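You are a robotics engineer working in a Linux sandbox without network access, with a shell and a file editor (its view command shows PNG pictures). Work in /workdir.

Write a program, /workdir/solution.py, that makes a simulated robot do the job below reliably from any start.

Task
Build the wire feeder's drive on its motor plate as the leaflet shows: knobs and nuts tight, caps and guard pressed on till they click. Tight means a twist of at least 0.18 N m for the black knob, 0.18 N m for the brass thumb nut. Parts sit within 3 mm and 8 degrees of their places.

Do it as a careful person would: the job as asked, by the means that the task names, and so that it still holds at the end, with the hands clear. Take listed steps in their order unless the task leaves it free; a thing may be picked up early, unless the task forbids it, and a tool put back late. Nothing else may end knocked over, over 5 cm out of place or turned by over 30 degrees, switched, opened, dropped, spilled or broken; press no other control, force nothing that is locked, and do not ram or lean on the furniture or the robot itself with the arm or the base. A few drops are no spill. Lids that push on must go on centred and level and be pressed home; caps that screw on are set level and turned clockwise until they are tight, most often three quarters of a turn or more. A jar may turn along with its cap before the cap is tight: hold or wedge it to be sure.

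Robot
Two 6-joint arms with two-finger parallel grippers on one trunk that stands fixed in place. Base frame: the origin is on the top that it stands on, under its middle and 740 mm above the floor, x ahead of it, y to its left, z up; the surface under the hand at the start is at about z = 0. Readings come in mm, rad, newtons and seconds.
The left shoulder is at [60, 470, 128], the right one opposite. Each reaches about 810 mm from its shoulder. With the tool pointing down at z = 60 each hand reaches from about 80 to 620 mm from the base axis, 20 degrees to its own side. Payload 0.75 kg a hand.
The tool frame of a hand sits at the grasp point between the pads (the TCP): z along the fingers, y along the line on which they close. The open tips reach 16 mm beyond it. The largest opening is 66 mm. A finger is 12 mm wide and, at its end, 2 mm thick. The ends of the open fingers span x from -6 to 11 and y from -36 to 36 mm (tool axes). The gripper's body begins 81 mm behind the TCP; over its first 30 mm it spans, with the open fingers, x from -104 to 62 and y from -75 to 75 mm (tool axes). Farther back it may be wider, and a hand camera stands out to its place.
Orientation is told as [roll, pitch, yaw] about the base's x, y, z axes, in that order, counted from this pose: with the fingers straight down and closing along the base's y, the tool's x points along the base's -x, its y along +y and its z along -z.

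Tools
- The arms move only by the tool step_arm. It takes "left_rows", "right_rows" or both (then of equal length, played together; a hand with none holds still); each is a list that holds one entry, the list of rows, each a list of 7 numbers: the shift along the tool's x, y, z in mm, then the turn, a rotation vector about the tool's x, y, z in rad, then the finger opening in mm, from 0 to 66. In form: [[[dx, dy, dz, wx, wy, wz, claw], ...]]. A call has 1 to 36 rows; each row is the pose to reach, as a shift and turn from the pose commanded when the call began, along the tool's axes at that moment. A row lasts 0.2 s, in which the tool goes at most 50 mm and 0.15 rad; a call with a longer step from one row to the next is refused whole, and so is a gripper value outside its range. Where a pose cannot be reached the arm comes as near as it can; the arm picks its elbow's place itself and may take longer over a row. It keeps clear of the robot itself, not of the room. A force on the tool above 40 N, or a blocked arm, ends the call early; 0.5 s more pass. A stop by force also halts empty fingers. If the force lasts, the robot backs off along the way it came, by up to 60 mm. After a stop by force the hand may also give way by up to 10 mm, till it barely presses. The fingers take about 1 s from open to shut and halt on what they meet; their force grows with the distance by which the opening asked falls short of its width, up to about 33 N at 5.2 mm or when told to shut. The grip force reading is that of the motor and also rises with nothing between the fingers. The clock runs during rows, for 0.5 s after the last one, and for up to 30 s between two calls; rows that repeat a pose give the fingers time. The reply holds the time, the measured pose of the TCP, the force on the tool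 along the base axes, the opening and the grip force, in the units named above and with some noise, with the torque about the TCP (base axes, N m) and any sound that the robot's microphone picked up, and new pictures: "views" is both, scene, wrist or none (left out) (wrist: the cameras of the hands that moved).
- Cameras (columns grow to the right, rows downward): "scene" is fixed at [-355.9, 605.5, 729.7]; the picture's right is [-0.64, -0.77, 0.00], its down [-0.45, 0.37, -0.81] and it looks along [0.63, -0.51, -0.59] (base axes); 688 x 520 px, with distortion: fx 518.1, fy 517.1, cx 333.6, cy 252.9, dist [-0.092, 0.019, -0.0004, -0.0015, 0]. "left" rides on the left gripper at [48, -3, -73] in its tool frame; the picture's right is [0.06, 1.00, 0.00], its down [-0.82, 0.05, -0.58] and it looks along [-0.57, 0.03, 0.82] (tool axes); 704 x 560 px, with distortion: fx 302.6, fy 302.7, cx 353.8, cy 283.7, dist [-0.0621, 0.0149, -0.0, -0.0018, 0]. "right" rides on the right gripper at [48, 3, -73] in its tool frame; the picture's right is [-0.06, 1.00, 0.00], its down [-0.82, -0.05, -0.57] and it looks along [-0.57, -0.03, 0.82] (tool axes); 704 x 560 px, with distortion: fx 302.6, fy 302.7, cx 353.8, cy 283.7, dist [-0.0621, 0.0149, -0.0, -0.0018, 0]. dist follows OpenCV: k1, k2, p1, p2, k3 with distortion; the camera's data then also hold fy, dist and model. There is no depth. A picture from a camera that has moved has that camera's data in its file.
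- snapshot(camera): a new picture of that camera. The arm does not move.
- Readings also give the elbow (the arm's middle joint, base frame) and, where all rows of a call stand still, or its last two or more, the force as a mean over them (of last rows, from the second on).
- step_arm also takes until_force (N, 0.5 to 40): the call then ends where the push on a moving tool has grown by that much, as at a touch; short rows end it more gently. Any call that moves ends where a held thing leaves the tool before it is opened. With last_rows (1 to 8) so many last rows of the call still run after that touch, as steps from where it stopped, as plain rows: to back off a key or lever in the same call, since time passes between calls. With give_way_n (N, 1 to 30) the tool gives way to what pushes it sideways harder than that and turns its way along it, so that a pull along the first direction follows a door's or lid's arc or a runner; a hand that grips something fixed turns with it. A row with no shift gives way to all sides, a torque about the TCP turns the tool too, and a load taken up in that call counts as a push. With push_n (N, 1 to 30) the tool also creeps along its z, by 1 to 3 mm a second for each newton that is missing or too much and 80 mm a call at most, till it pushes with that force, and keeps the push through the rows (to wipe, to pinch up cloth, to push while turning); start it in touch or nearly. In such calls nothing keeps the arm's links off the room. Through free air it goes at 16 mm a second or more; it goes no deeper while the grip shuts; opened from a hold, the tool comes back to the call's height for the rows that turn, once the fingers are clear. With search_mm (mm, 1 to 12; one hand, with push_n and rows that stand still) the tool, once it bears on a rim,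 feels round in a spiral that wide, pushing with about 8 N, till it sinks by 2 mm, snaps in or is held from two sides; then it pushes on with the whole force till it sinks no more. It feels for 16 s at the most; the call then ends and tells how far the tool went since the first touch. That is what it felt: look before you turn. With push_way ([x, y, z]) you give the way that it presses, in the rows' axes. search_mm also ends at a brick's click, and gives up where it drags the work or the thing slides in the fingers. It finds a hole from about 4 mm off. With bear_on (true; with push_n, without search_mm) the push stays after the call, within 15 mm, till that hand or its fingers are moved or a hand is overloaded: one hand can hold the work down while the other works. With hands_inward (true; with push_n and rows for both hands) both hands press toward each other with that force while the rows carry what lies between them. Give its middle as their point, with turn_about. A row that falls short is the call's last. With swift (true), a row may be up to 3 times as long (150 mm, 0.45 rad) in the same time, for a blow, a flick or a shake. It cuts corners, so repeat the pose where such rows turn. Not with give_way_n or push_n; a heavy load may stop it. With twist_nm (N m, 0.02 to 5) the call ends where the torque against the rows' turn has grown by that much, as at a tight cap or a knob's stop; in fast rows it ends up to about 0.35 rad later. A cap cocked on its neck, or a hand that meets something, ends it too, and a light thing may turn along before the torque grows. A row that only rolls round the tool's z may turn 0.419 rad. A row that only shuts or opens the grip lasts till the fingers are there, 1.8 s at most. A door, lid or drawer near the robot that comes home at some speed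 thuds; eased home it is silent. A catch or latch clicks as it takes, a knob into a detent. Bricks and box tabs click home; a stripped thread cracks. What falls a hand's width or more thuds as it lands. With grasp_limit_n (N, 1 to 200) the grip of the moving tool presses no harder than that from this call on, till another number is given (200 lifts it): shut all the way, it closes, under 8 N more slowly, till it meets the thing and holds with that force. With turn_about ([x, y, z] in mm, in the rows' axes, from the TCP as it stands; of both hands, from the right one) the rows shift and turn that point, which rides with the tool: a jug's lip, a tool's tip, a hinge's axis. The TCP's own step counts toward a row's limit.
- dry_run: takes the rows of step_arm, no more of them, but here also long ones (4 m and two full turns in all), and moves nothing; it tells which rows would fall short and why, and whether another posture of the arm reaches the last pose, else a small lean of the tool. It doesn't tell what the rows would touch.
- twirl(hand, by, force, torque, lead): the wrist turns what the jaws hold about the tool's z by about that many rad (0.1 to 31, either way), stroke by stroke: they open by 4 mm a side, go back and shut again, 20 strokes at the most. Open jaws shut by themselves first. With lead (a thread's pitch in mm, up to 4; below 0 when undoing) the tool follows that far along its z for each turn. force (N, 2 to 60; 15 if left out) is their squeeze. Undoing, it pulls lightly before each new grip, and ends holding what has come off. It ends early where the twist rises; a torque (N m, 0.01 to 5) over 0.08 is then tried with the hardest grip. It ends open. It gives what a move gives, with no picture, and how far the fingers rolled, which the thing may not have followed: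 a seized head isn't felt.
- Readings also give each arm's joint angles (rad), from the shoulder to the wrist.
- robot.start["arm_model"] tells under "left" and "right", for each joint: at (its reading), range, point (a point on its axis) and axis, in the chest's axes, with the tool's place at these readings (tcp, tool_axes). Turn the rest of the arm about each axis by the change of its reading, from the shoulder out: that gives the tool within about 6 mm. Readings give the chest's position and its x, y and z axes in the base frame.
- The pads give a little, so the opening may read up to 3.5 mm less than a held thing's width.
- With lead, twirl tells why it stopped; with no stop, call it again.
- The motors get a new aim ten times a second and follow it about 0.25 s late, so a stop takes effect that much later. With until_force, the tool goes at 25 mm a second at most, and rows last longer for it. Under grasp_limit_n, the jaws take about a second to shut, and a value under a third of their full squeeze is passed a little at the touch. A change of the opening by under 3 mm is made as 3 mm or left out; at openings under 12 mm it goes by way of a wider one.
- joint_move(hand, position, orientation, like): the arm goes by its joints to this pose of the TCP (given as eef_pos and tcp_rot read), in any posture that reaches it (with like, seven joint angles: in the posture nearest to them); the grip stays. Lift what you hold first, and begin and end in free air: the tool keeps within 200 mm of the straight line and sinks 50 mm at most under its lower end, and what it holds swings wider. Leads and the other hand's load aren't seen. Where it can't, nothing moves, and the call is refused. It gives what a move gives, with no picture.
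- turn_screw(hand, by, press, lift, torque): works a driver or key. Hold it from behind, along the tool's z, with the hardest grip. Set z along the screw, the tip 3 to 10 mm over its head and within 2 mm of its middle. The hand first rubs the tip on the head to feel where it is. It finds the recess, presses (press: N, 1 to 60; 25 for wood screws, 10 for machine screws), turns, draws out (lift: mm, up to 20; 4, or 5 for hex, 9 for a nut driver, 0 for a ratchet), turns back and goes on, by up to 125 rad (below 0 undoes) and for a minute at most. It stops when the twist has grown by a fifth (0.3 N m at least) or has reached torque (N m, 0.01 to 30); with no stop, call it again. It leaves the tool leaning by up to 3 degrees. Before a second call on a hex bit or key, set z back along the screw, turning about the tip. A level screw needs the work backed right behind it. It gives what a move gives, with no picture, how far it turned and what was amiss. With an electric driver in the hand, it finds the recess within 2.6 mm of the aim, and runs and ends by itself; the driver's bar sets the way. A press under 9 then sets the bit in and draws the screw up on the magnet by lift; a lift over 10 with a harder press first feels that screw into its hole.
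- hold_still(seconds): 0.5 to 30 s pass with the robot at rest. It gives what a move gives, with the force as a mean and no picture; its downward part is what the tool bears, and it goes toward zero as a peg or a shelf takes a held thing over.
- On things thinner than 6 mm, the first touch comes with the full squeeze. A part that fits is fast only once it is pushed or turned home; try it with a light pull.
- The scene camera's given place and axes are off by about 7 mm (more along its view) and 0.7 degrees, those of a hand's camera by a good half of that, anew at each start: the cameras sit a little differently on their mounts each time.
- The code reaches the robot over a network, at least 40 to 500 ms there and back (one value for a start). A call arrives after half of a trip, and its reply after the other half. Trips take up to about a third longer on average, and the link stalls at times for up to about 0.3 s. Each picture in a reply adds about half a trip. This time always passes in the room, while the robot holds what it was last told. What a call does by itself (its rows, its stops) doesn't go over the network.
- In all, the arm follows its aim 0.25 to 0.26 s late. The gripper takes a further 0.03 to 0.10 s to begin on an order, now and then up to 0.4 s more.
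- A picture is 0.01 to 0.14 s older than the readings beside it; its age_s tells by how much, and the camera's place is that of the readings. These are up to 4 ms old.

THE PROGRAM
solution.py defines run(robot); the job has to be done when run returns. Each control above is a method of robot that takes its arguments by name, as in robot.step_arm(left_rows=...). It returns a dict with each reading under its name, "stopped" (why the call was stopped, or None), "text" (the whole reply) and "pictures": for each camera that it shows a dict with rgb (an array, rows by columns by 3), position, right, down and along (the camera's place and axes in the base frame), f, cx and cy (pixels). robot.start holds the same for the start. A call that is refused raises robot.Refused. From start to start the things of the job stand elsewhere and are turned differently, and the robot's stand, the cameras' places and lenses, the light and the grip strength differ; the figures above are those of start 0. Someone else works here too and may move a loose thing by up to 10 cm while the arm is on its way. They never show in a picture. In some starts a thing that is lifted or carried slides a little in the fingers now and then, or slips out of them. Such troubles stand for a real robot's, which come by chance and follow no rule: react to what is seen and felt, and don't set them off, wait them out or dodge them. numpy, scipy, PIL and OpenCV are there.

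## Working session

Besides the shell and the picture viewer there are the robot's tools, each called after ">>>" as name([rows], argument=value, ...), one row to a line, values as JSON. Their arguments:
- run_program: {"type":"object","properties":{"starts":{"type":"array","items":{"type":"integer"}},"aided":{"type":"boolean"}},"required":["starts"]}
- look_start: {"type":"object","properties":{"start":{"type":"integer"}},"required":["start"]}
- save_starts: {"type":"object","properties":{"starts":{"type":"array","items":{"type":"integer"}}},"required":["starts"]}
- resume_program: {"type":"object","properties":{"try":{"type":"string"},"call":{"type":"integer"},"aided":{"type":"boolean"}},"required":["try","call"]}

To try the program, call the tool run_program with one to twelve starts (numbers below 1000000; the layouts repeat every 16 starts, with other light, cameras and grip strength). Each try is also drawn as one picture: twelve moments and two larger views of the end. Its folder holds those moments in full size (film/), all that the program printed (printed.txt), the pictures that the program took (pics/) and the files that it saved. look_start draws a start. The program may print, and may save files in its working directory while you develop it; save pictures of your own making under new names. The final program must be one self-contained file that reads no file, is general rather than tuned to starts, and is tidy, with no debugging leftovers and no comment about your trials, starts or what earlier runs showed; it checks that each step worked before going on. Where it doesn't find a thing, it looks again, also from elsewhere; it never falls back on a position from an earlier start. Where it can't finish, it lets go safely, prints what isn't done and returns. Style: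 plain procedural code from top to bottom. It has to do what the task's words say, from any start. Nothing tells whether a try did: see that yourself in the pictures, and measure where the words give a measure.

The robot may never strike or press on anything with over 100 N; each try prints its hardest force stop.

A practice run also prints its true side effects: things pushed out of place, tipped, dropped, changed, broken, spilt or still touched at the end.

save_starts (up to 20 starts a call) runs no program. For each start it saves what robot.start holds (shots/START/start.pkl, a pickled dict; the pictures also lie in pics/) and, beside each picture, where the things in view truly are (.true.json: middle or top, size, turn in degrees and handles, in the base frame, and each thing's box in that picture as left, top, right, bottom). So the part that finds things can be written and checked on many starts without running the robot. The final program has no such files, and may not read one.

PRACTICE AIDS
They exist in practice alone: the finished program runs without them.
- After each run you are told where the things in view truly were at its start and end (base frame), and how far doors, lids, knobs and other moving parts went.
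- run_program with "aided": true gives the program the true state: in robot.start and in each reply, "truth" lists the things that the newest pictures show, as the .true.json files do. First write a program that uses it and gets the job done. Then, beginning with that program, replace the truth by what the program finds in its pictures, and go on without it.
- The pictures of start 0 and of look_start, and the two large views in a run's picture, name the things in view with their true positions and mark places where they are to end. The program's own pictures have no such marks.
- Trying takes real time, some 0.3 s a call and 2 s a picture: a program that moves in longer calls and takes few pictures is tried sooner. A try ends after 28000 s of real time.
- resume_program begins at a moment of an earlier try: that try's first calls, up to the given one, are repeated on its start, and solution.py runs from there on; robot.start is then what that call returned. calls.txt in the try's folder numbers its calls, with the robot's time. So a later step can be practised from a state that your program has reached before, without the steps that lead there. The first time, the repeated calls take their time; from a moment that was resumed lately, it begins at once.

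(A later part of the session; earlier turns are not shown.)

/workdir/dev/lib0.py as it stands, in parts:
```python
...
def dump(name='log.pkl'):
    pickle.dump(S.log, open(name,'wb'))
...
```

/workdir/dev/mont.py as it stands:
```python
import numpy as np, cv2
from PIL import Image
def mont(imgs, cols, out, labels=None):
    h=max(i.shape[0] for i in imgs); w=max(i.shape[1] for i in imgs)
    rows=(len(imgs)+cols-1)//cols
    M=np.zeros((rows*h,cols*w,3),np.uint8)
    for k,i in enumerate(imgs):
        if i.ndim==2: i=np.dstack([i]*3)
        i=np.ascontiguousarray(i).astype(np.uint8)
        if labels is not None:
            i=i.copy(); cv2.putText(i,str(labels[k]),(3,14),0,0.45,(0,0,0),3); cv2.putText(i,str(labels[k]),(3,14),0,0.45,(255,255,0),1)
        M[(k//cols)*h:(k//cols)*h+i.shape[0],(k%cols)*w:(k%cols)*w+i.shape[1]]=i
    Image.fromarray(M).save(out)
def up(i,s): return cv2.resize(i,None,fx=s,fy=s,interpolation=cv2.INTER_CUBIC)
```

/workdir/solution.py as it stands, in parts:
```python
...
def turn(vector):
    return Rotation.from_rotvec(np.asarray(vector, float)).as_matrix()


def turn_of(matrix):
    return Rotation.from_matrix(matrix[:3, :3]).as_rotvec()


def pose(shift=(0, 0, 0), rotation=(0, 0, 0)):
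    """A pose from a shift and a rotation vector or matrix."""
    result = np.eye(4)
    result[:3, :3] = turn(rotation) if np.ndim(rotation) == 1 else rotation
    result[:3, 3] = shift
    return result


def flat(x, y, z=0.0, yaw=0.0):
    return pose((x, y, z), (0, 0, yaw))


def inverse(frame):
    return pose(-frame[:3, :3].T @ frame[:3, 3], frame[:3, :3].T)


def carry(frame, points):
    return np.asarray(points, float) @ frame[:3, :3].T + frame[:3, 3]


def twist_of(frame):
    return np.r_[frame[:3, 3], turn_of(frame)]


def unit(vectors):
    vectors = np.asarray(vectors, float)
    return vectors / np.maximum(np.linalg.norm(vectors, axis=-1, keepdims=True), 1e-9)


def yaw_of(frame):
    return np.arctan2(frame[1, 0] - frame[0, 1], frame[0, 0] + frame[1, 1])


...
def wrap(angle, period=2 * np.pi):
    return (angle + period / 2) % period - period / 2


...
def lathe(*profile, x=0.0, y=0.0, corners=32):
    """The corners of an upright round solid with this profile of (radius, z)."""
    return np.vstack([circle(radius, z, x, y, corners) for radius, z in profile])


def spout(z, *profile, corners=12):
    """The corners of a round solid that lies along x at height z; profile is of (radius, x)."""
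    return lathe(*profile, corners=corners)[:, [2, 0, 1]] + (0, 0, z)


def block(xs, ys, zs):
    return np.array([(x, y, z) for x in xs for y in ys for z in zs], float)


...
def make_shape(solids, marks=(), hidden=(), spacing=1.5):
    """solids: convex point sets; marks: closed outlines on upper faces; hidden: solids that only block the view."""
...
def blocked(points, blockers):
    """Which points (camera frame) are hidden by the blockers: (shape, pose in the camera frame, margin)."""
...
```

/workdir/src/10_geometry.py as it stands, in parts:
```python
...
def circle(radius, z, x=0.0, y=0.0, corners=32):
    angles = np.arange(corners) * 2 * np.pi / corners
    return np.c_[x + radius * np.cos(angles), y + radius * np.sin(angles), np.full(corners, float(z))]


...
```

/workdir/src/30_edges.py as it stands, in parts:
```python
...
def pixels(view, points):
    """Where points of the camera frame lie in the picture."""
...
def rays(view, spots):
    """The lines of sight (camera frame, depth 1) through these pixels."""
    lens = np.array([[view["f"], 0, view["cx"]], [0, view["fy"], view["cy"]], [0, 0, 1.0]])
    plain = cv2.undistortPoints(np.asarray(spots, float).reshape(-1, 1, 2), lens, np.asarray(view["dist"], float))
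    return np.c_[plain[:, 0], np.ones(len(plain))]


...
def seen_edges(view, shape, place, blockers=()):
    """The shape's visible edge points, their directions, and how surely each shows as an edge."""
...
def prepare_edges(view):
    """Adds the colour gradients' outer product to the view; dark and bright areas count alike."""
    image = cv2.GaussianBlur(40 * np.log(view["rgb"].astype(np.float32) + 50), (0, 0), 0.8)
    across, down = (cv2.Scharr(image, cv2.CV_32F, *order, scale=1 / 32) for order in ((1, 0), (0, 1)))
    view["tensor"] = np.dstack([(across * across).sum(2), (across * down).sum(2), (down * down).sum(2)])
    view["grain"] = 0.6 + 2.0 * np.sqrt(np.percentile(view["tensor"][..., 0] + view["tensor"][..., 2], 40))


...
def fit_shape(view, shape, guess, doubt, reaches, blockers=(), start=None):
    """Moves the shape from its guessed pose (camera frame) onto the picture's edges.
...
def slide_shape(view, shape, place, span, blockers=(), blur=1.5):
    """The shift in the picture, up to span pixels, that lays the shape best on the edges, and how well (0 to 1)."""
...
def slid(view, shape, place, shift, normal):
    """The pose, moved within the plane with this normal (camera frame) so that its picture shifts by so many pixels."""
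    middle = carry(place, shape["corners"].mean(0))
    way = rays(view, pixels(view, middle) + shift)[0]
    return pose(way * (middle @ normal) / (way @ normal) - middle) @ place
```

View /workdir/pics/t.png

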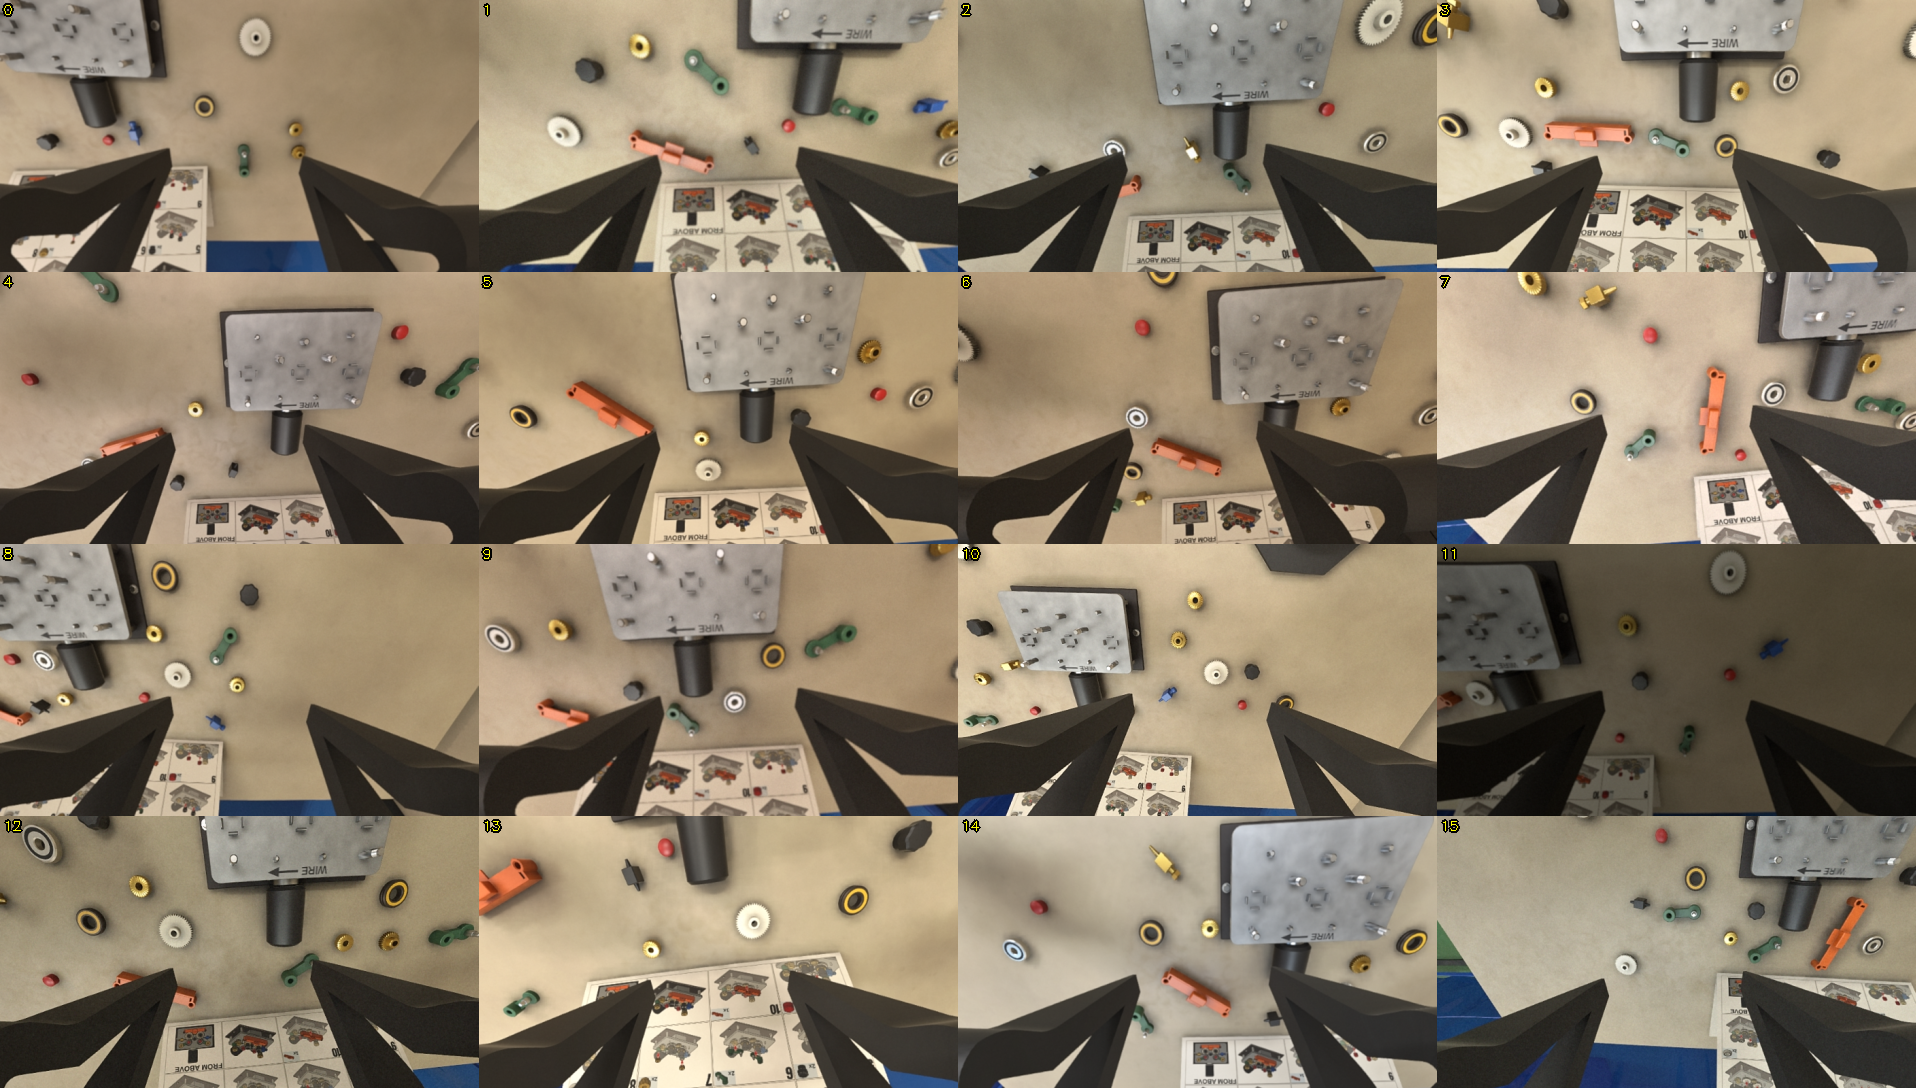

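```bash
cd /workdir && cat > src/20_shapes.py <<'E'


# ---------------------------------------------------------------- the plate, the parts and the hand

PLATE_HEIGHT = 50.0
GEAR_POST, PINION_POST, ARM_POST = (-10.7, 32.1), (-29.8, 0.0), (42.05, 74.1)
STOP_PIN, GUARD_PIN, POCKET = (42.2, 26.5), (-36.0, 60.0), (7.95, 71.85)


def slab(half_x, half_y, radius, z):
    """The outline of a rectangle with round corners."""
    angles = np.radians(np.arange(0, 91, 15))
    corner = np.c_[half_x - radius * (1 - np.cos(angles)), half_y - radius * (1 - np.sin(angles))]
    outline = np.vstack([corner, (corner * (-1, 1))[::-1], -corner, (corner * (1, -1))[::-1]])
    return np.c_[outline, np.full(len(outline), float(z))]


def post(place, side, height, radius, tip):
    return lathe((radius, 0), (radius, height - 2.5), (tip, height), x=place[0], y=side * place[1], corners=16)


def plate_shape():
    """Origin in the middle of the top face, x toward the motor."""
    solids = [np.vstack([slab(60.9, 98.9, 9.4, 0), slab(62, 100, 10.5, -1.1), slab(62, 100, 10.5, -8)]),
              post(PINION_POST, 1, 19.3, 4, 2.85)]
    for side in (1, -1):
        solids += [post(ARM_POST, side, 35.2, 4, 2.85), post(GEAR_POST, side, 33.3, 4, 2.85),
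                   post(STOP_PIN, side, 8.3, 3, 1.5), post(GUARD_PIN, side, 12.4, 2.95, 1.7)]
        for y in (POCKET[1], 0, -POCKET[1]):
            solids += [block(side * np.array([7.25, 9.85]), (-4.4, 4.4), (0, 4.6)) + (POCKET[0], y, 0),
                       block((-3.9, 3.9), side * np.array([9.4, 12.0]), (0, 4.6)) + (POCKET[0], y, 0)]
    arrow = np.array([(55.7, 0.15, 0), (55.7, -22.3, 0), (59.65, -22.3, 0), (54.6, -35.25, 0),
                      (49.55, -22.3, 0), (53.45, -22.3, 0), (53.45, 0.15, 0)])
    motor = spout(-25, (22, 62), (22, 145), corners=16)
    foot = block((-68, 68), (-118, 118), (-PLATE_HEIGHT, 6 - PLATE_HEIGHT))
    return make_shape(solids, [arrow], [motor, foot], spacing=2.0)


def finger_solids():
    """The finger on the side of +y when shut: its tapering end, its knuckle and its root."""
    end = np.vstack([block((-3.2, 7.2), (0.2, 2.5), (16,)), block((18.4,), (4.1, 26.5), (-40,)),
                     block((-26.2,), (6.8, 33), (-56,))])
    knuckle = lathe((11.8, 4.6), (11.8, 26), x=14.4, y=-50.1, corners=16)[:, [0, 2, 1]]
    return end, knuckle, block((-30, 20), (4.5, 30), (-81, -48))


def both_fingers(solids, width):
    return [(solid + (0, width / 2, 0)) * (1, side, 1) for solid in solids for side in (1, -1)]


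PLATE = plate_shape()
FINGER = make_shape(finger_solids(), spacing=3.0)
PALM = make_shape([block((-104, 62), (-75, 75), (-81, -125)), block((30, 80), (-25, 25), (-59, -100)),
                   lathe((45, -125), (45, -230), corners=12)], spacing=8.0)
E
cat > src/40_arm.py <<'E'


# ---------------------------------------------------------------- the arms

UPPER_ARM, FOREARM, WRIST = 305.9, 300.0, 200.0
LOWEST_JOINTS = np.array([-2.95, -1.55, 0.25, -2.9, 0.05, -2.95])
HIGHEST_JOINTS = np.array([2.95, 1.37, 2.82, 2.9, 2.14, 2.95])
DOWN = pose(rotation=np.diag([-1.0, 1.0, -1.0]))
MIRROR = np.diag([1.0, -1.0, 1.0, 1.0])
OPEN = 66.0

# How far each flaw of an arm may go: joint zeros, sag, lean of the base, link lengths, the camera's seat.
FLAW_DOUBT = np.r_[[0.045] * 6, [0.015] * 3, [0.012] * 2, [2.0] * 2, [3.5] * 3, [0.006] * 3]
NO_FLAWS = np.zeros(len(FLAW_DOUBT))
# A fine move ends along this joint direction, so that friction always holds the joints on the same side.
RUN_IN = np.array([0.010, -0.012, -0.018, -0.016, 0.020, 0.020])


def new_hand(robot, name):
    hand = dict(robot=robot, name=name, side=1 if name == "left" else -1, reading=robot.start,
                claw=OPEN, flaws=NO_FLAWS, held=None)
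    hand["shoulder"] = np.array([60.0, 470.0 * hand["side"], 128.0])
    hand["mount"] = inverse(read_tool(hand)) @ given_camera(robot.start["pictures"][name])
    return hand


def read(hand, name):
    return hand["reading"][hand["name"] + "_" + name]


def read_tool(hand):
    return pose(read(hand, "eef_pos"), Rotation.from_euler("xyz", read(hand, "tcp_rot")).as_matrix()) @ DOWN


def given_camera(picture):
    left, _, right = np.linalg.svd(np.array([picture["right"], picture["down"], picture["along"]], float).T)
    return pose(picture["position"], left @ right)


def hinge(axis, angle, length=0.0):
    """A turn about y (axis 1) or z (axis 2), followed by a step along the new z."""
    c, s = np.cos(angle), np.sin(angle)
    if axis == 1:
        return np.array([[c, 0, s, s * length], [0, 1, 0, 0], [-s, 0, c, c * length], [0, 0, 0, 1]])
    return np.array([[c, -s, 0, 0], [s, c, 0, 0], [0, 0, 1, length], [0, 0, 0, 1]])


def tool_at(hand, joints, flaws=NO_FLAWS):
    """The tool's pose at these joint angles; with no flaws, the pose that the robot reads."""
    upper, fore, wrist = np.sin(np.cumsum(joints[[1, 2, 4]]))
    angles = joints + flaws[:6]
    angles[[1, 2, 4]] += flaws[6:9] * (0.75 * upper + 0.45 * fore + 0.1 * wrist - 0.8, fore + 0.25 * wrist - 1, wrist)
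    return (pose(hand["shoulder"], (*flaws[9:11], 0)) @ hinge(2, angles[0]) @ hinge(1, angles[1], UPPER_ARM + flaws[11])
            @ hinge(1, angles[2], FOREARM + flaws[12]) @ hinge(2, angles[3]) @ hinge(1, angles[4])
            @ hinge(2, angles[5], WRIST))


def plain_joints(hand, tool):
    x, y, z = tool[:3, 3] - WRIST * tool[:3, 2] - hand["shoulder"]
    bend = np.arccos(np.clip((x * x + y * y + z * z - UPPER_ARM ** 2 - FOREARM ** 2) / (2 * UPPER_ARM * FOREARM), -1, 1))
    lean = np.arctan2(np.hypot(x, y), z) - np.arctan2(FOREARM * np.sin(bend), UPPER_ARM + FOREARM * np.cos(bend))
    waist = np.arctan2(y, x)
    rest = (hinge(2, waist) @ hinge(1, lean + bend))[:3, :3].T @ tool[:3, :3]
    return np.array([waist, lean, bend, np.arctan2(rest[1, 2], rest[0, 2]), np.arccos(np.clip(rest[2, 2], -1, 1)),
                     np.arctan2(rest[2, 1], -rest[2, 0])])


def joints_now(hand):
    return plain_joints(hand, read_tool(hand))


def joints_for(hand, tool):
    """The joint readings at which the tool truly has this pose."""
    wanted = joints = plain_joints(hand, tool)
    for _ in range(3):
        joints = wrap(joints + wrap(wanted - plain_joints(hand, tool_at(hand, joints, hand["flaws"]))))
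    return joints


def tool_now(hand):
    return tool_at(hand, joints_now(hand), hand["flaws"])


def camera_seat(hand, flaws):
    """The camera's pose in the tool's frame."""
    return pose(flaws[13:16]) @ hand["mount"] @ pose(rotation=flaws[16:19])


def joint_room(hand, tool):
    """How far (rad) the joints stay from their ends at this pose; below 0 it is out of reach."""
    joints = joints_for(hand, tool)
    return min((joints - LOWEST_JOINTS).min(), (HIGHEST_JOINTS - joints).min())


def upright(x, y, z, yaw=0.0, pitch=0.0, roll=0.0):
    """A tool pose with the fingers down; a pitch below 0 points them ahead."""
    return flat(x, y, z, yaw) @ pose(rotation=(0, pitch, 0)) @ pose(rotation=(roll, 0, 0)) @ DOWN


def raised(frame, height):
    return pose((0, 0, height)) @ frame


def play(hand, path, rest=0, **options):
    """Runs the tool through these read poses, and waits for so many rows at the last."""
    back = inverse(read_tool(hand))
    rows = [[*map(float, twist_of(back @ place)), float(hand["claw"])] for place in [*path, *path[-1:] * rest]]
    hand["reading"] = hand["robot"].step_arm(**{hand["name"] + "_rows": [rows]}, **options)
    return hand["reading"]


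def arc(hand, start, goal, speed):
    """Read poses from one set of joint angles to another; the tool swings round the shoulder and eases in and out."""
    ends = [hinge(2, -joints[0]) @ pose(-hand["shoulder"]) @ tool_at(hand, joints * (1, 1, 1, 1, 1, 0))
            for joints in (start, goal)]
    change, swing = turn_of(inverse(ends[0]) @ ends[1]), goal - start
    length = np.linalg.norm(ends[1][:3, 3] - ends[0][:3, 3]) + abs(swing[0]) * max(abs(end[0, 3]) for end in ends)
    angle = np.linalg.norm(change) + abs(swing[0] - swing[5]) + 0.5 * abs(swing[0])
    count = int(np.ceil(1.3 * max(length / speed, angle / 0.135, 0.5)))
    even = np.arange(1, count + 1) / count
    return [pose(hand["shoulder"]) @ hinge(2, start[0] + share * swing[0])
            @ pose((1 - share) * ends[0][:3, 3] + share * ends[1][:3, 3], ends[0][:3, :3] @ turn(share * change))
            @ hinge(2, start[5] + share * swing[5]) for share in even - 0.045 * np.sin(2 * np.pi * even)]


def go(hand, tool, speed=45.0, rest=0, **options):
    """Brings the tool to about this true pose. Returns False if something stopped it."""
    goal = np.clip(joints_for(hand, tool), LOWEST_JOINTS - 0.05, HIGHEST_JOINTS + 0.05)
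    while len(path := arc(hand, joints_now(hand), goal, speed)) > 22:
        if play(hand, path[:min(20, len(path) // 2)])["stopped"]:
            return False
    return not play(hand, path, rest, **options)["stopped"]


def settle(hand, tool, within=0.6, tries=5):
    """Brings the tool to this true pose, from a little above, against the joints' friction."""
    goal = joints_for(hand, tool)
    if np.linalg.norm(tool_now(hand)[:3, 3] - tool[:3, 3]) > 20:
        if not go(hand, tool_at(hand, goal + RUN_IN, hand["flaws"])):
            return False
    for _ in range(tries):
        path = [tool_at(hand, goal + share * RUN_IN) for share in (1, 1, 0.8, 0.6, 0.45, 0.3, 0.2, 0.1, 0, 0)]
        if play(hand, path)["stopped"]:
            return False
        miss = tool_now(hand)[:3, 3] - tool[:3, 3]
        if np.hypot(*miss[:2]) < within and abs(miss[2]) < 2.5 * within:
            break
    return True


def set_claw(hand, width, **options):
    hand["claw"] = float(np.clip(width, 0, OPEN))
    play(hand, [read_tool(hand)], **options)
    return read(hand, "width")


def finger_places(tool, width):
    return [tool @ flip @ pose((0, width / 2, 0)) for flip in (np.eye(4), MIRROR)]


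def look(hand):
    """A picture from the hand's camera, with the readings that belong to it."""
    return view_of(hand, play(hand, [read_tool(hand)], views="wrist")["pictures"][hand["name"]])


def view_of(hand, picture):
    view = dict(picture, hand=hand, joints=joints_now(hand), width=read(hand, "width"))
    prepare_edges(view)
    return view


def camera_of(view, flaws=None):
    hand = view["hand"]
    flaws = hand["flaws"] if flaws is None else flaws
    return tool_at(hand, view["joints"], flaws) @ camera_seat(hand, flaws)


def fingers_in(view, margin=0.7):
    """The fingers, as blockers of the view."""
    tool = inverse(camera_seat(view["hand"], view["hand"]["flaws"]))
    return [(FINGER, place, margin) for place in finger_places(tool, view["width"])]


def aiming(hand, target, distance, attitude, row=130):
    """The tool pose, turned as attitude, from which the camera sees the target that far off and in that row."""
    seat = camera_seat(hand, hand["flaws"])
    spot = carry(seat, distance * unit((0, (row - 280) / 300, 1)))
    return pose(np.asarray(target, float) - attitude[:3, :3] @ spot, attitude[:3, :3])
E
cat > src/45_colours.py <<'E'


# ---------------------------------------------------------------- colours

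def hidden_pixels(view, blockers, step=6):
    """A mask of the pixels that these blockers cover."""
    height, width = view["rgb"].shape[:2]
    grid = np.stack(np.meshgrid(np.arange(step / 2, width, step), np.arange(step / 2, height, step)), -1)
    mask = blocked(3000 * rays(view, grid), blockers).reshape(grid.shape[:2]).astype(np.uint8)
    return cv2.resize(cv2.dilate(mask, np.ones((2, 2), np.uint8)), None, fx=step, fy=step,
                      interpolation=cv2.INTER_NEAREST)[:height, :width] > 0


def tints(view, free):
    """Lightness, redness and blueness of each pixel (logarithms), counted from the table's colour at that place."""
    image = np.log(cv2.GaussianBlur(view["rgb"].astype(np.float32) * view["gain"], (0, 0), 0.8) + 12)
    tint = np.dstack([image.mean(2), image[..., 0] - image[..., 1], image[..., 2] - image[..., 1]])
    height, width = free.shape
    y, x = np.mgrid[-1:1:height * 1j, -1:1:width * 1j].astype(np.float32)
    terms = np.dstack([np.ones_like(x), x, y, x * x, x * y, y * y])
    values, places = tint[::5, ::5][free[::5, ::5]], terms[::5, ::5][free[::5, ::5]]
    warm = (values[:, 2] < -0.08) & (values[:, 1] > 0) & (values[:, 0] > 4.3)
    fitted = np.zeros((6, 3))
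    fitted[0] = np.median(values[warm] if warm.sum() > 100 else values, 0)
    for limit in (2.0, 1.5, 1.0, 1.0):
        alike = (np.abs(values - places @ fitted) < limit * np.array([0.15, 0.035, 0.045])).all(1)
        fitted += np.linalg.solve(places[alike].T @ places[alike] + 3 * np.eye(6),
                                  places[alike].T @ (values - places @ fitted)[alike])
    return tint - terms @ fitted.astype(np.float32)


def patches(mask, least):
    """The pixels (column, row) of each connected patch of at least that size, largest first."""
    count, labels, stats, _ = cv2.connectedComponentsWithStats(mask.astype(np.uint8))
    found = []
    for label in sorted(range(1, count), key=lambda label: -stats[label, 4]):
        left, top, width, height, size = stats[label]
        if size >= least:
            found.append(np.argwhere(labels[top:top + height, left:left + width] == label)[:, ::-1] + (left, top))
    return found


def on_level(view, camera, spots, height):
    """Where the lines of sight through these pixels meet the level of that height."""
    ways = rays(view, spots) @ camera[:3, :3].T
    return camera[:3, 3] + ways * ((height - camera[2, 3]) / np.minimum(ways[:, 2:], -0.05))
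E
cat > src/50_calibrate.py <<'E'


# ---------------------------------------------------------------- finding the plate, and the arms' flaws from it

def see_fingers(view):
    """The tool's pose in the camera's frame as the fingers show it, and how surely; None if they don't show well."""
    end, *roots = finger_solids()
    shape = make_shape(both_fingers([end], view["width"]), hidden=both_fingers(roots, view["width"]), spacing=1.0)
    guess = inverse(view["hand"]["mount"])
    start = slid(view, shape, guess, slide_shape(view, shape, guess, 45, blur=2.5)[0], np.array([0, 0, 1.0]))
    place, support, told = fit_shape(view, shape, guess, [5, 5, 5, .006, .006, .006], (12, 8, 6, 4, 3, 2, 1.5), (), start)
    return (place, told) if support > 0.6 else None


def whitener(told, noise):
    """Scales a pose's error to standard deviations, given what a picture told and what the arm adds."""
    spread = np.linalg.inv(told + 1e-3 * np.diag(1 / np.square(noise))) + np.diag(np.square(noise))
    return np.linalg.cholesky(np.linalg.inv(spread)).T


def note_sighting(job, view, plate=None):
    """Keeps what this view shows of the fingers and of the plate (its pose in the camera's frame, and how surely)."""
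    sighting = dict(hand=view["hand"], joints=view["joints"])
    fingers = see_fingers(view)
    if fingers:
        job["sightings"].append(dict(sighting, of="fingers", place=fingers[0],
                                     scale=whitener(fingers[1], [.2, .2, .2, .01, .01, .01])))
    if plate:
        job["sightings"].append(dict(sighting, of="plate", place=plate[0],
                                     scale=whitener(plate[1], [.6, .6, .6, .004, .004, .003])))


def calibrate(job):
    """Fits both arms' flaws and the plate's place to all the sightings."""
    hands, count = job["hands"], len(FLAW_DOUBT)

    def misfits(values):
        flaws = dict(zip(hands, values[3:].reshape(2, count) * FLAW_DOUBT))
        plate = job["plate"] @ flat(10 * values[0], 10 * values[1], 0, 0.05 * values[2])
        rows = [0.01 * values[:3], values[3:]]
        for sighting in job["sightings"]:
            own = flaws[sighting["hand"]["name"]]
            if sighting["of"] == "plate":
                expected = inverse(camera_of(sighting, own)) @ plate
            else:
                expected = inverse(camera_seat(sighting["hand"], own))
            rows.append(sighting["scale"] @ twist_of(inverse(sighting["place"]) @ expected))
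        return np.concatenate(rows)

    values = np.r_[0, 0, 0, np.concatenate([hand["flaws"] / FLAW_DOUBT for hand in hands.values()])]
    values = least_squares(misfits, values, max_nfev=6).x
    values = least_squares(misfits, values, loss="soft_l1", f_scale=2.0, max_nfev=6).x
    job["plate"] = job["plate"] @ flat(10 * values[0], 10 * values[1], 0, 0.05 * values[2])
    for hand, flaws in zip(hands.values(), values[3:].reshape(2, count) * FLAW_DOUBT):
        hand["flaws"] = flaws


def fit_plate(view, guess, span):
    """Fits the bare plate, whose picture lies up to span pixels from the guess (camera frame)."""
    blockers = fingers_in(view, 2.5)
    start = slid(view, PLATE, guess, slide_shape(view, PLATE, guess, span, blockers, blur=3.0)[0], guess[:3, 2])
    return fit_shape(view, PLATE, start, [30, 30, 30, .08, .08, .08], (14, 12, 10, 8, 6, 4, 3, 2, 1.5, 1.5), blockers)


def spot_plate(view):
    """The middle of the largest grey patch of the plate's size, and the fit of the plate to it if that holds."""
    camera, free = camera_of(view), ~hidden_pixels(view, fingers_in(view, 4.0))
    light, red, blue = np.moveaxis(tints(view, free), 2, 0)
    grey = free & (blue > 0.13) & (blue < 0.5) & (red < -0.03) & (red > -0.3) & (np.abs(light) < 0.6)
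    grey = cv2.morphologyEx(grey.astype(np.uint8), cv2.MORPH_OPEN, np.ones((7, 7), np.uint8))
    hint = None
    for patch in patches(grey, 1500)[:3]:
        points = on_level(view, camera, patch[::5], PLATE_HEIGHT)
        middle, size, angle = cv2.minAreaRect(points[:, :2].astype(np.float32))
        if max(size) > 270 or min(size) > 170:
            continue
        hint = np.r_[middle, PLATE_HEIGHT] if hint is None else hint
        if max(size) > 160 and min(size) > 95:
            yaw = np.radians(angle + (90 if size[0] > size[1] else 0))
            fits = [fit_plate(view, inverse(camera) @ flat(*middle, PLATE_HEIGHT, yaw + half), 15) for half in (0, np.pi)]
            place, support, told = max(fits, key=lambda fit: fit[1])
            if support > 0.45:
                return hint, (place, told)
    return hint, None


def plate_poses(hand, middle):
    """Tool poses in reach that show the plate's middle from many sides."""
    bearing = np.arctan2(*(middle - hand["shoulder"])[1::-1])
    poses = []
    for distance, yaw, pitch, roll in ((290, 0, -0.15, 0), (200, 0, -0.1, 0), (210, 0.8, -0.1, 0.3), (210, -0.8, -0.1, -0.3),
                                       (200, -1.7, 0.1, -0.1), (330, 0, -0.65, 0), (190, 0, -0.5, 0),
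                                       (240, 0.3, -0.3, -0.4), (200, 1.6, 0.1, 0.15)):
        for outward in np.arange(0, 0.65, 0.1):
            attitude = flat(0, 0, 0, bearing) @ pose(rotation=(0, -outward, 0)) @ upright(0, 0, 0, yaw, pitch, roll)
            tool = aiming(hand, middle, distance, attitude, row=125)
            if joint_room(hand, tool) > 0.05 and tool[2, 3] > 140:
                poses.append(tool)
                break
    return poses


def park(hand):
    """Lifts the hand and takes it to its own side."""
    here = tool_now(hand)
    if here[2, 3] < 170:
        go(hand, raised(here, 170 - here[2, 3]))
    return go(hand, upright(330, 450 * hand["side"], 200))


def find_plate(job, hand):
    """Looks over the table from several places till the plate shows whole."""
    for x, y in ((260, 60), (380, 100), (150, 130), (300, 300), (450, 300), (150, 300)):
        tool = upright(x, y * hand["side"], 270, 0, -0.1, -0.25 * hand["side"])
        for _ in range(3):
            go(hand, tool, rest=1)
            view = look(hand)
            hint, fit = spot_plate(view)
            if fit:
                seen = camera_of(view) @ fit[0]
                job["plate"] = flat(*seen[:2, 3], PLATE_HEIGHT, yaw_of(seen))
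                note_sighting(job, view, fit)
                calibrate(job)
                return True
            poses = [] if hint is None else plate_poses(hand, hint)
            if not poses:
                break
            tool = poses[0]
    return False


def learn_arm(job, hand):
    """Views the plate from many sides and learns from that where the tool truly is. True if that worked."""
    good = 0
    for tool in plate_poses(hand, job["plate"][:3, 3]):
        go(hand, tool, rest=2)
        view = look(hand)
        place, support, told = fit_plate(view, inverse(camera_of(view)) @ job["plate"], 70)
        if support > 0.4:
            good += 1
            note_sighting(job, view, (place, told))
            if good <= 2:
                calibrate(job)
    calibrate(job)
    return good >= 4
E
python3 - <<'E'
import re
p='/workdir/src/30_edges.py'; s=open(p).read()
s=s.replace('''    image = cv2.GaussianBlur(40 * np.log(view["rgb"].astype(np.float32) + 50), (0, 0), 0.8)
''','''    view["gain"] = np.float32(165 / max(np.percentile(view["rgb"][:230], 70), 10))
    image = cv2.GaussianBlur(40 * np.log(view["rgb"].astype(np.float32) * view["gain"] + 50), (0, 0), 0.8)
''')
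open(p,'w').write(s)
E
cat > dev/harness.py <<'E'


# ---- development harness (not part of the final program)
import pickle as _pickle, time as _time, traceback as _tb, types as _types
_LOG, _NOTES = [], []
def note(*a, **k):
    _NOTES.append((len(_LOG), a, k))
def say(*a):
    print('[%d]' % len(_LOG), *[np.round(x, 2) if isinstance(x, (float, np.ndarray, np.floating)) else x for x in a])
def _strip(r):
    r = dict(r)
    if r.get('pictures'): r['pictures'] = {h: {k: (cv2.imencode('.png', v)[1] if k == 'rgb' else v) for k, v in p.items()} for h, p in r['pictures'].items()}
    return r
_run = run
def run(robot):
    np.set_printoptions(suppress=True, precision=2, linewidth=200)
    proxy = _types.SimpleNamespace(start=robot.start, Refused=robot.Refused)
    _LOG.append(('start', {}, _strip(robot.start)))
    def wrapped(name):
        def call(**kw):
            r = getattr(robot, name)(**kw)
            _LOG.append((name, kw, _strip(r)))
            if r.get('stopped'): say('STOPPED', name, r['stopped'])
            return r
        return call
    for name in ('step_arm', 'snapshot', 'dry_run', 'twirl', 'hold_still', 'joint_move'):
        setattr(proxy, name, wrapped(name))
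    t0 = _time.process_time()
    try:
        _run(proxy)
    except Exception:
        print(_tb.format_exc()[-1500:])
    print('cpu', round(_time.process_time() - t0))
    _pickle.dump((_LOG, _NOTES), open('log.pkl', 'wb'))
E
cat > build.sh <<'E'
#!/bin/bash
# usage: build.sh [dev [main.py]]
cd /workdir
if [ "$1" = dev ]; then
  if [ -n "$2" ]; then cat $(ls src/[0-8]*.py) $2 dev/harness.py > solution.py; else cat src/[0-9]*.py dev/harness.py > solution.py; fi
else cat src/[0-9]*.py | grep -v '# dev$' > solution.py; fi
python3 -m py_compile solution.py && rm -rf __pycache__
E
chmod +x build.sh
cat > dev/main1.py <<'E'

def run(robot):
    job = dict(hands={name: new_hand(robot, name) for name in ("left", "right")}, sightings=[], plate=np.eye(4))
    left, right = job["hands"].values()
    for hand in (left, right):
        note_sighting(job, view_of(hand, robot.start["pictures"][hand["name"]]))
    calibrate(job)
    park(left); park(right)
    if not find_plate(job, right):
        print('no plate'); return
    say('plate', twist_of(job['plate']))
    for hand in (right, left):
        ok = learn_arm(job, hand)
        say(hand['name'], ok, hand['flaws'] / FLAW_DOUBT, twist_of(job['plate']))
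        s = hand['side']
        for x, y, z, pitch in ((480, 170, 260, -0.2), (480, 400, 270, -0.15), (290, 330, 300, 0), (110, 250, 300, 0), (290, 150, 290, 0)):
            go(hand, upright(x, y * s, z, 0, pitch), rest=1)
            view = look(hand); note('survey', hand['name'], view['joints'])
        park(hand)
    note('job', job['plate'], {h: v['flaws'] for h, v in job['hands'].items()}, [dict(s, hand=s['hand']['name']) for s in job['sightings']])
E
./build.sh dev dev/main1.py
cat > dev/t.py <<'E'
from core import *
import types
for i in range(16):
    s=pickle.load(open(f'../shots/{i}/start.pkl','rb')); rb=types.SimpleNamespace(start=s)
    for h in ('left','right'):
        hand=new_hand(rb,h); v=view_of(hand,s['pictures'][h]); t=time.time(); hint,fit=spot_plate(v)
        print(i,h,hint,None if fit is None else twist_of(camera_of(v)@fit[0])*[1,1,1,57,57,57],round(time.time()-t,1), len(plate_poses(hand,np.array([250,0,50.]))))
for a,b in (((300,400,200,0),(250,-50,120,2)),((100,250,200,-2),(250,-50,120,1))):
    hand=new_hand(rb,'left'); P=arc(hand,joints_for(hand,upright(*a)),joints_for(hand,upright(*b)),45)
    D=np.array([twist_of(inverse(p)@q) for p,q in zip(P,P[1:])]); print(len(P),np.linalg.norm(D[:,:3],axis=1).max(),np.linalg.norm(D[:,3:],axis=1).max(),twist_of(inverse(P[-1])@upright(*b)))
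for p in ((250,0,90),(250,-70,90),(300,300,20)):
    q=joints_for(hand,upright(*p)); print(np.degrees(q),twist_of(tool_at(hand,q+RUN_IN)@inverse(tool_at(hand,q)))[3:]*57,tool_at(hand,q+RUN_IN)[:3,3]-p)
E
cd dev; python3 t.py
```

```text
Traceback (most recent call last):
  File "/workdir/dev/t.py", line 6, in <module>
    hand=new_hand(rb,h); v=view_of(hand,s['pictures'][h]); t=time.time(); hint,fit=spot_plate(v)
  File "/workdir/src/40_arm.py", line 23, in new_hand
    hand["mount"] = inverse(read_tool(hand)) @ given_camera(robot.start["pictures"][name])
                            ~~~~~~~~~^^^^^^
TypeError: read_tool() missing 1 required positional argument: 'h'
```

```bash
cd /workdir/dev && cat > core.py <<'E'
import glob, pickle, sys, time, json, types
def note(*a, **k): pass
def say(*a): print(*[np.round(x, 2) if isinstance(x, (float, np.ndarray, np.floating)) else x for x in a])
for _f in sorted(glob.glob('/workdir/src/[0-9]*.py')):
    exec(compile(open(_f).read(), _f, 'exec'))
from mont import mont, up
np.set_printoptions(suppress=True, precision=2, linewidth=170)
DEG=np.array([1,1,1,57.3,57.3,57.3])
def draw(view, items, box=None, s=3, blockers=(), pad=12):
    """items: list of (shape, place)"""
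    E=[seen_edges(view,sh,pl,blockers) for sh,pl in items]
    U=[pixels(view,carry(pl,e[0])) for (sh,pl),e in zip(items,E)]
    if box is None:
        a=np.vstack(U) if U else []; box=np.r_[a.min(0)-pad,a.max(0)+pad].astype(int) if len(a) else (0,0,704,560)
    x0,y0,x1,y1=max(box[0],0),max(box[1],0),box[2],box[3]
    if s>50: s=s/max(x1-x0,y1-y0)
    im=up(np.ascontiguousarray(np.clip(view['rgb'][y0:y1,x0:x1]*view.get('gain',1),0,255).astype(np.uint8)),s)
    for u,e in zip(U,E):
        for (x,y),w in zip(u,e[2]):
            cv2.circle(im,(int(round((x-x0+0.5)*s-0.5)),int(round((y-y0+0.5)*s-0.5))),1 if s>2.5 else 0,(255,0,255) if w>0.9 else (0,255,255),-1)
    return im
def load(run):
    d=glob.glob(f'/workdir/runs/*{run}*')[-1] if not run.startswith('/') else run
    LOG,NOTES=pickle.load(open(d+'/log.pkl','rb'))
    return LOG,NOTES
def full(r):
    r=dict(r)
    if r.get('pictures'): r['pictures']={h:{k:(cv2.imdecode(v,1) if k=='rgb' else v) for k,v in p.items()} for h,p in r['pictures'].items()}
    return r
def hands_of(LOG,flaws=None):
    rb=types.SimpleNamespace(start=full(LOG[0][2])); H={h:new_hand(rb,h) for h in ('left','right')}
    for h in flaws or (): H[h]['flaws']=flaws[h]
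    return H
def view_at(LOG,i,H):
    r=full(LOG[i][2]); h=[k for k in r['pictures'] if k!='scene'][0]; H[h]['reading']=r
    return view_of(H[h],r['pictures'][h])
E
python3 t.py
```

```text
Traceback (most recent call last):
  File "/workdir/dev/t.py", line 6, in <module>
    hand=new_hand(rb,h); v=view_of(hand,s['pictures'][h]); t=time.time(); hint,fit=spot_plate(v)
                                                                                   ~~~~~~~~~~^^^
  File "/workdir/src/50_calibrate.py", line 68, in spot_plate
    light, red, blue = np.moveaxis(tints(view, free), 2, 0)
                                   ~~~~~^^^^^^^^^^^^
  File "/workdir/src/45_colours.py", line 29, in tints
    return tint - terms @ fitted.astype(np.float32)
           ~~~~~^~~~~~~~~~~~~~~~~~~~~~~~~~~~~~~~~~~
ValueError: operands could not be broadcast together with shapes (560,704,3) (558,702,3) 
```

```bash
cd /workdir/dev && sed -i 's/def hidden_pixels(view, blockers, step=6)/def hidden_pixels(view, blockers, step=8)/' ../src/45_colours.py && python3 - <<'E'
p='/workdir/src/45_colours.py'; s=open(p).read()
s=s.replace('''    return cv2.resize(cv2.dilate(mask, np.ones((2, 2), np.uint8)), None, fx=step, fy=step,
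                      interpolation=cv2.INTER_NEAREST)[:height, :width] > 0''','''    return cv2.resize(255 * mask, (width, height)) > 60''')
open(p,'w').write(s)
E
python3 t.py
```

```text
0 left [265.99 135.31  50.  ] None 0.0 9
0 right None None 0.0 9
1 left [245.56  47.01  50.  ] None 0.0 9
1 right [263.81 -17.67  50.  ] None 0.0 9
2 left [288.69 -47.04  50.  ] None 0.0 9
2 right [ 277.96 -103.63   50.  ] [ 262.49 -101.47   49.48    0.46    0.17    0.22] 0.2 9
3 left None None 0.0 9
3 right [ 269.95 -115.13   50.  ] None 0.0 9
4 left [291.68  87.59  50.  ] None 0.0 9
4 right [280.94 -18.51  50.  ] [282.3    0.53  42.35   0.13  -3.37  -1.14] 0.2 9
5 left [295.76 -77.21  50.  ] [286.54 -91.3   32.69   1.88  -2.19   1.04] 0.2 9
5 right [ 281.04 -106.28   50.  ] [ 275.37 -102.81   42.8    -1.25   -1.95    1.02] 0.2 9
6 left [291.82  97.73  50.  ] None 0.0 9
6 right [266.98  78.98  50.  ] [268.13  88.62  38.95  -0.75  -0.26   1.77] 0.2 9
7 left [286.45   0.77  50.  ] None 0.0 9
7 right [358.48 -34.59  50.  ] None 0.0 9
8 left [281.95 154.92  50.  ] None 0.0 9
8 right None None 0.0 9
9 left None None 0.0 9
9 right [ 296.23 -104.92   50.  ] None 0.0 9
10 left [273.56 121.6   50.  ] [273.76 114.67  40.29   1.85   0.13   0.64] 0.2 9
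10 right None None 0.0 9
11 left [273.32 135.05  50.  ] None 0.0 9
11 right None None 0.0 9
12 left [263.72 -42.33  50.  ] None 0.0 9
12 right [265.39 -73.27  50.  ] None 0.0 9
13 left [233.66  -1.68  50.  ] None 0.0 9
13 right None None 0.0 9
14 left [286.84 130.    50.  ] [286.46 119.19  32.26   3.74  -0.36   2.3 ] 0.2 9
14 right [262.   103.54  50.  ] [262.27 104.04  49.67   1.24   0.9    0.42] 0.2 9
15 left None None 0.0 9
15 right [236.88 -61.56  50.  ] None 0.0 9
46 13.912726611037717 0.1193579386522828 [-0. -0.  0.  0. -0. -0.]
30 14.779332593340063 0.12806807826039765 [-0.  0.  0. -0. -0. -0.]
[-67.99  44.03  57.11   0.    78.86 -67.99] [-0.87  0.61 -0.42] [ 2.15 -0.17 11.43]
[-70.62  63.39  21.84   0.    94.77 -70.62] [-0.85  0.65 -0.67] [ 2.21  1.36 12.26]
[-35.31  14.14 118.87   0.    46.99 -35.31] [-0.89 -0.08  0.04] [ 4.02 -2.11  7.57]
```

```bash
cd /workdir && ./build.sh dev dev/main1.py
```

```text
(no output)
```

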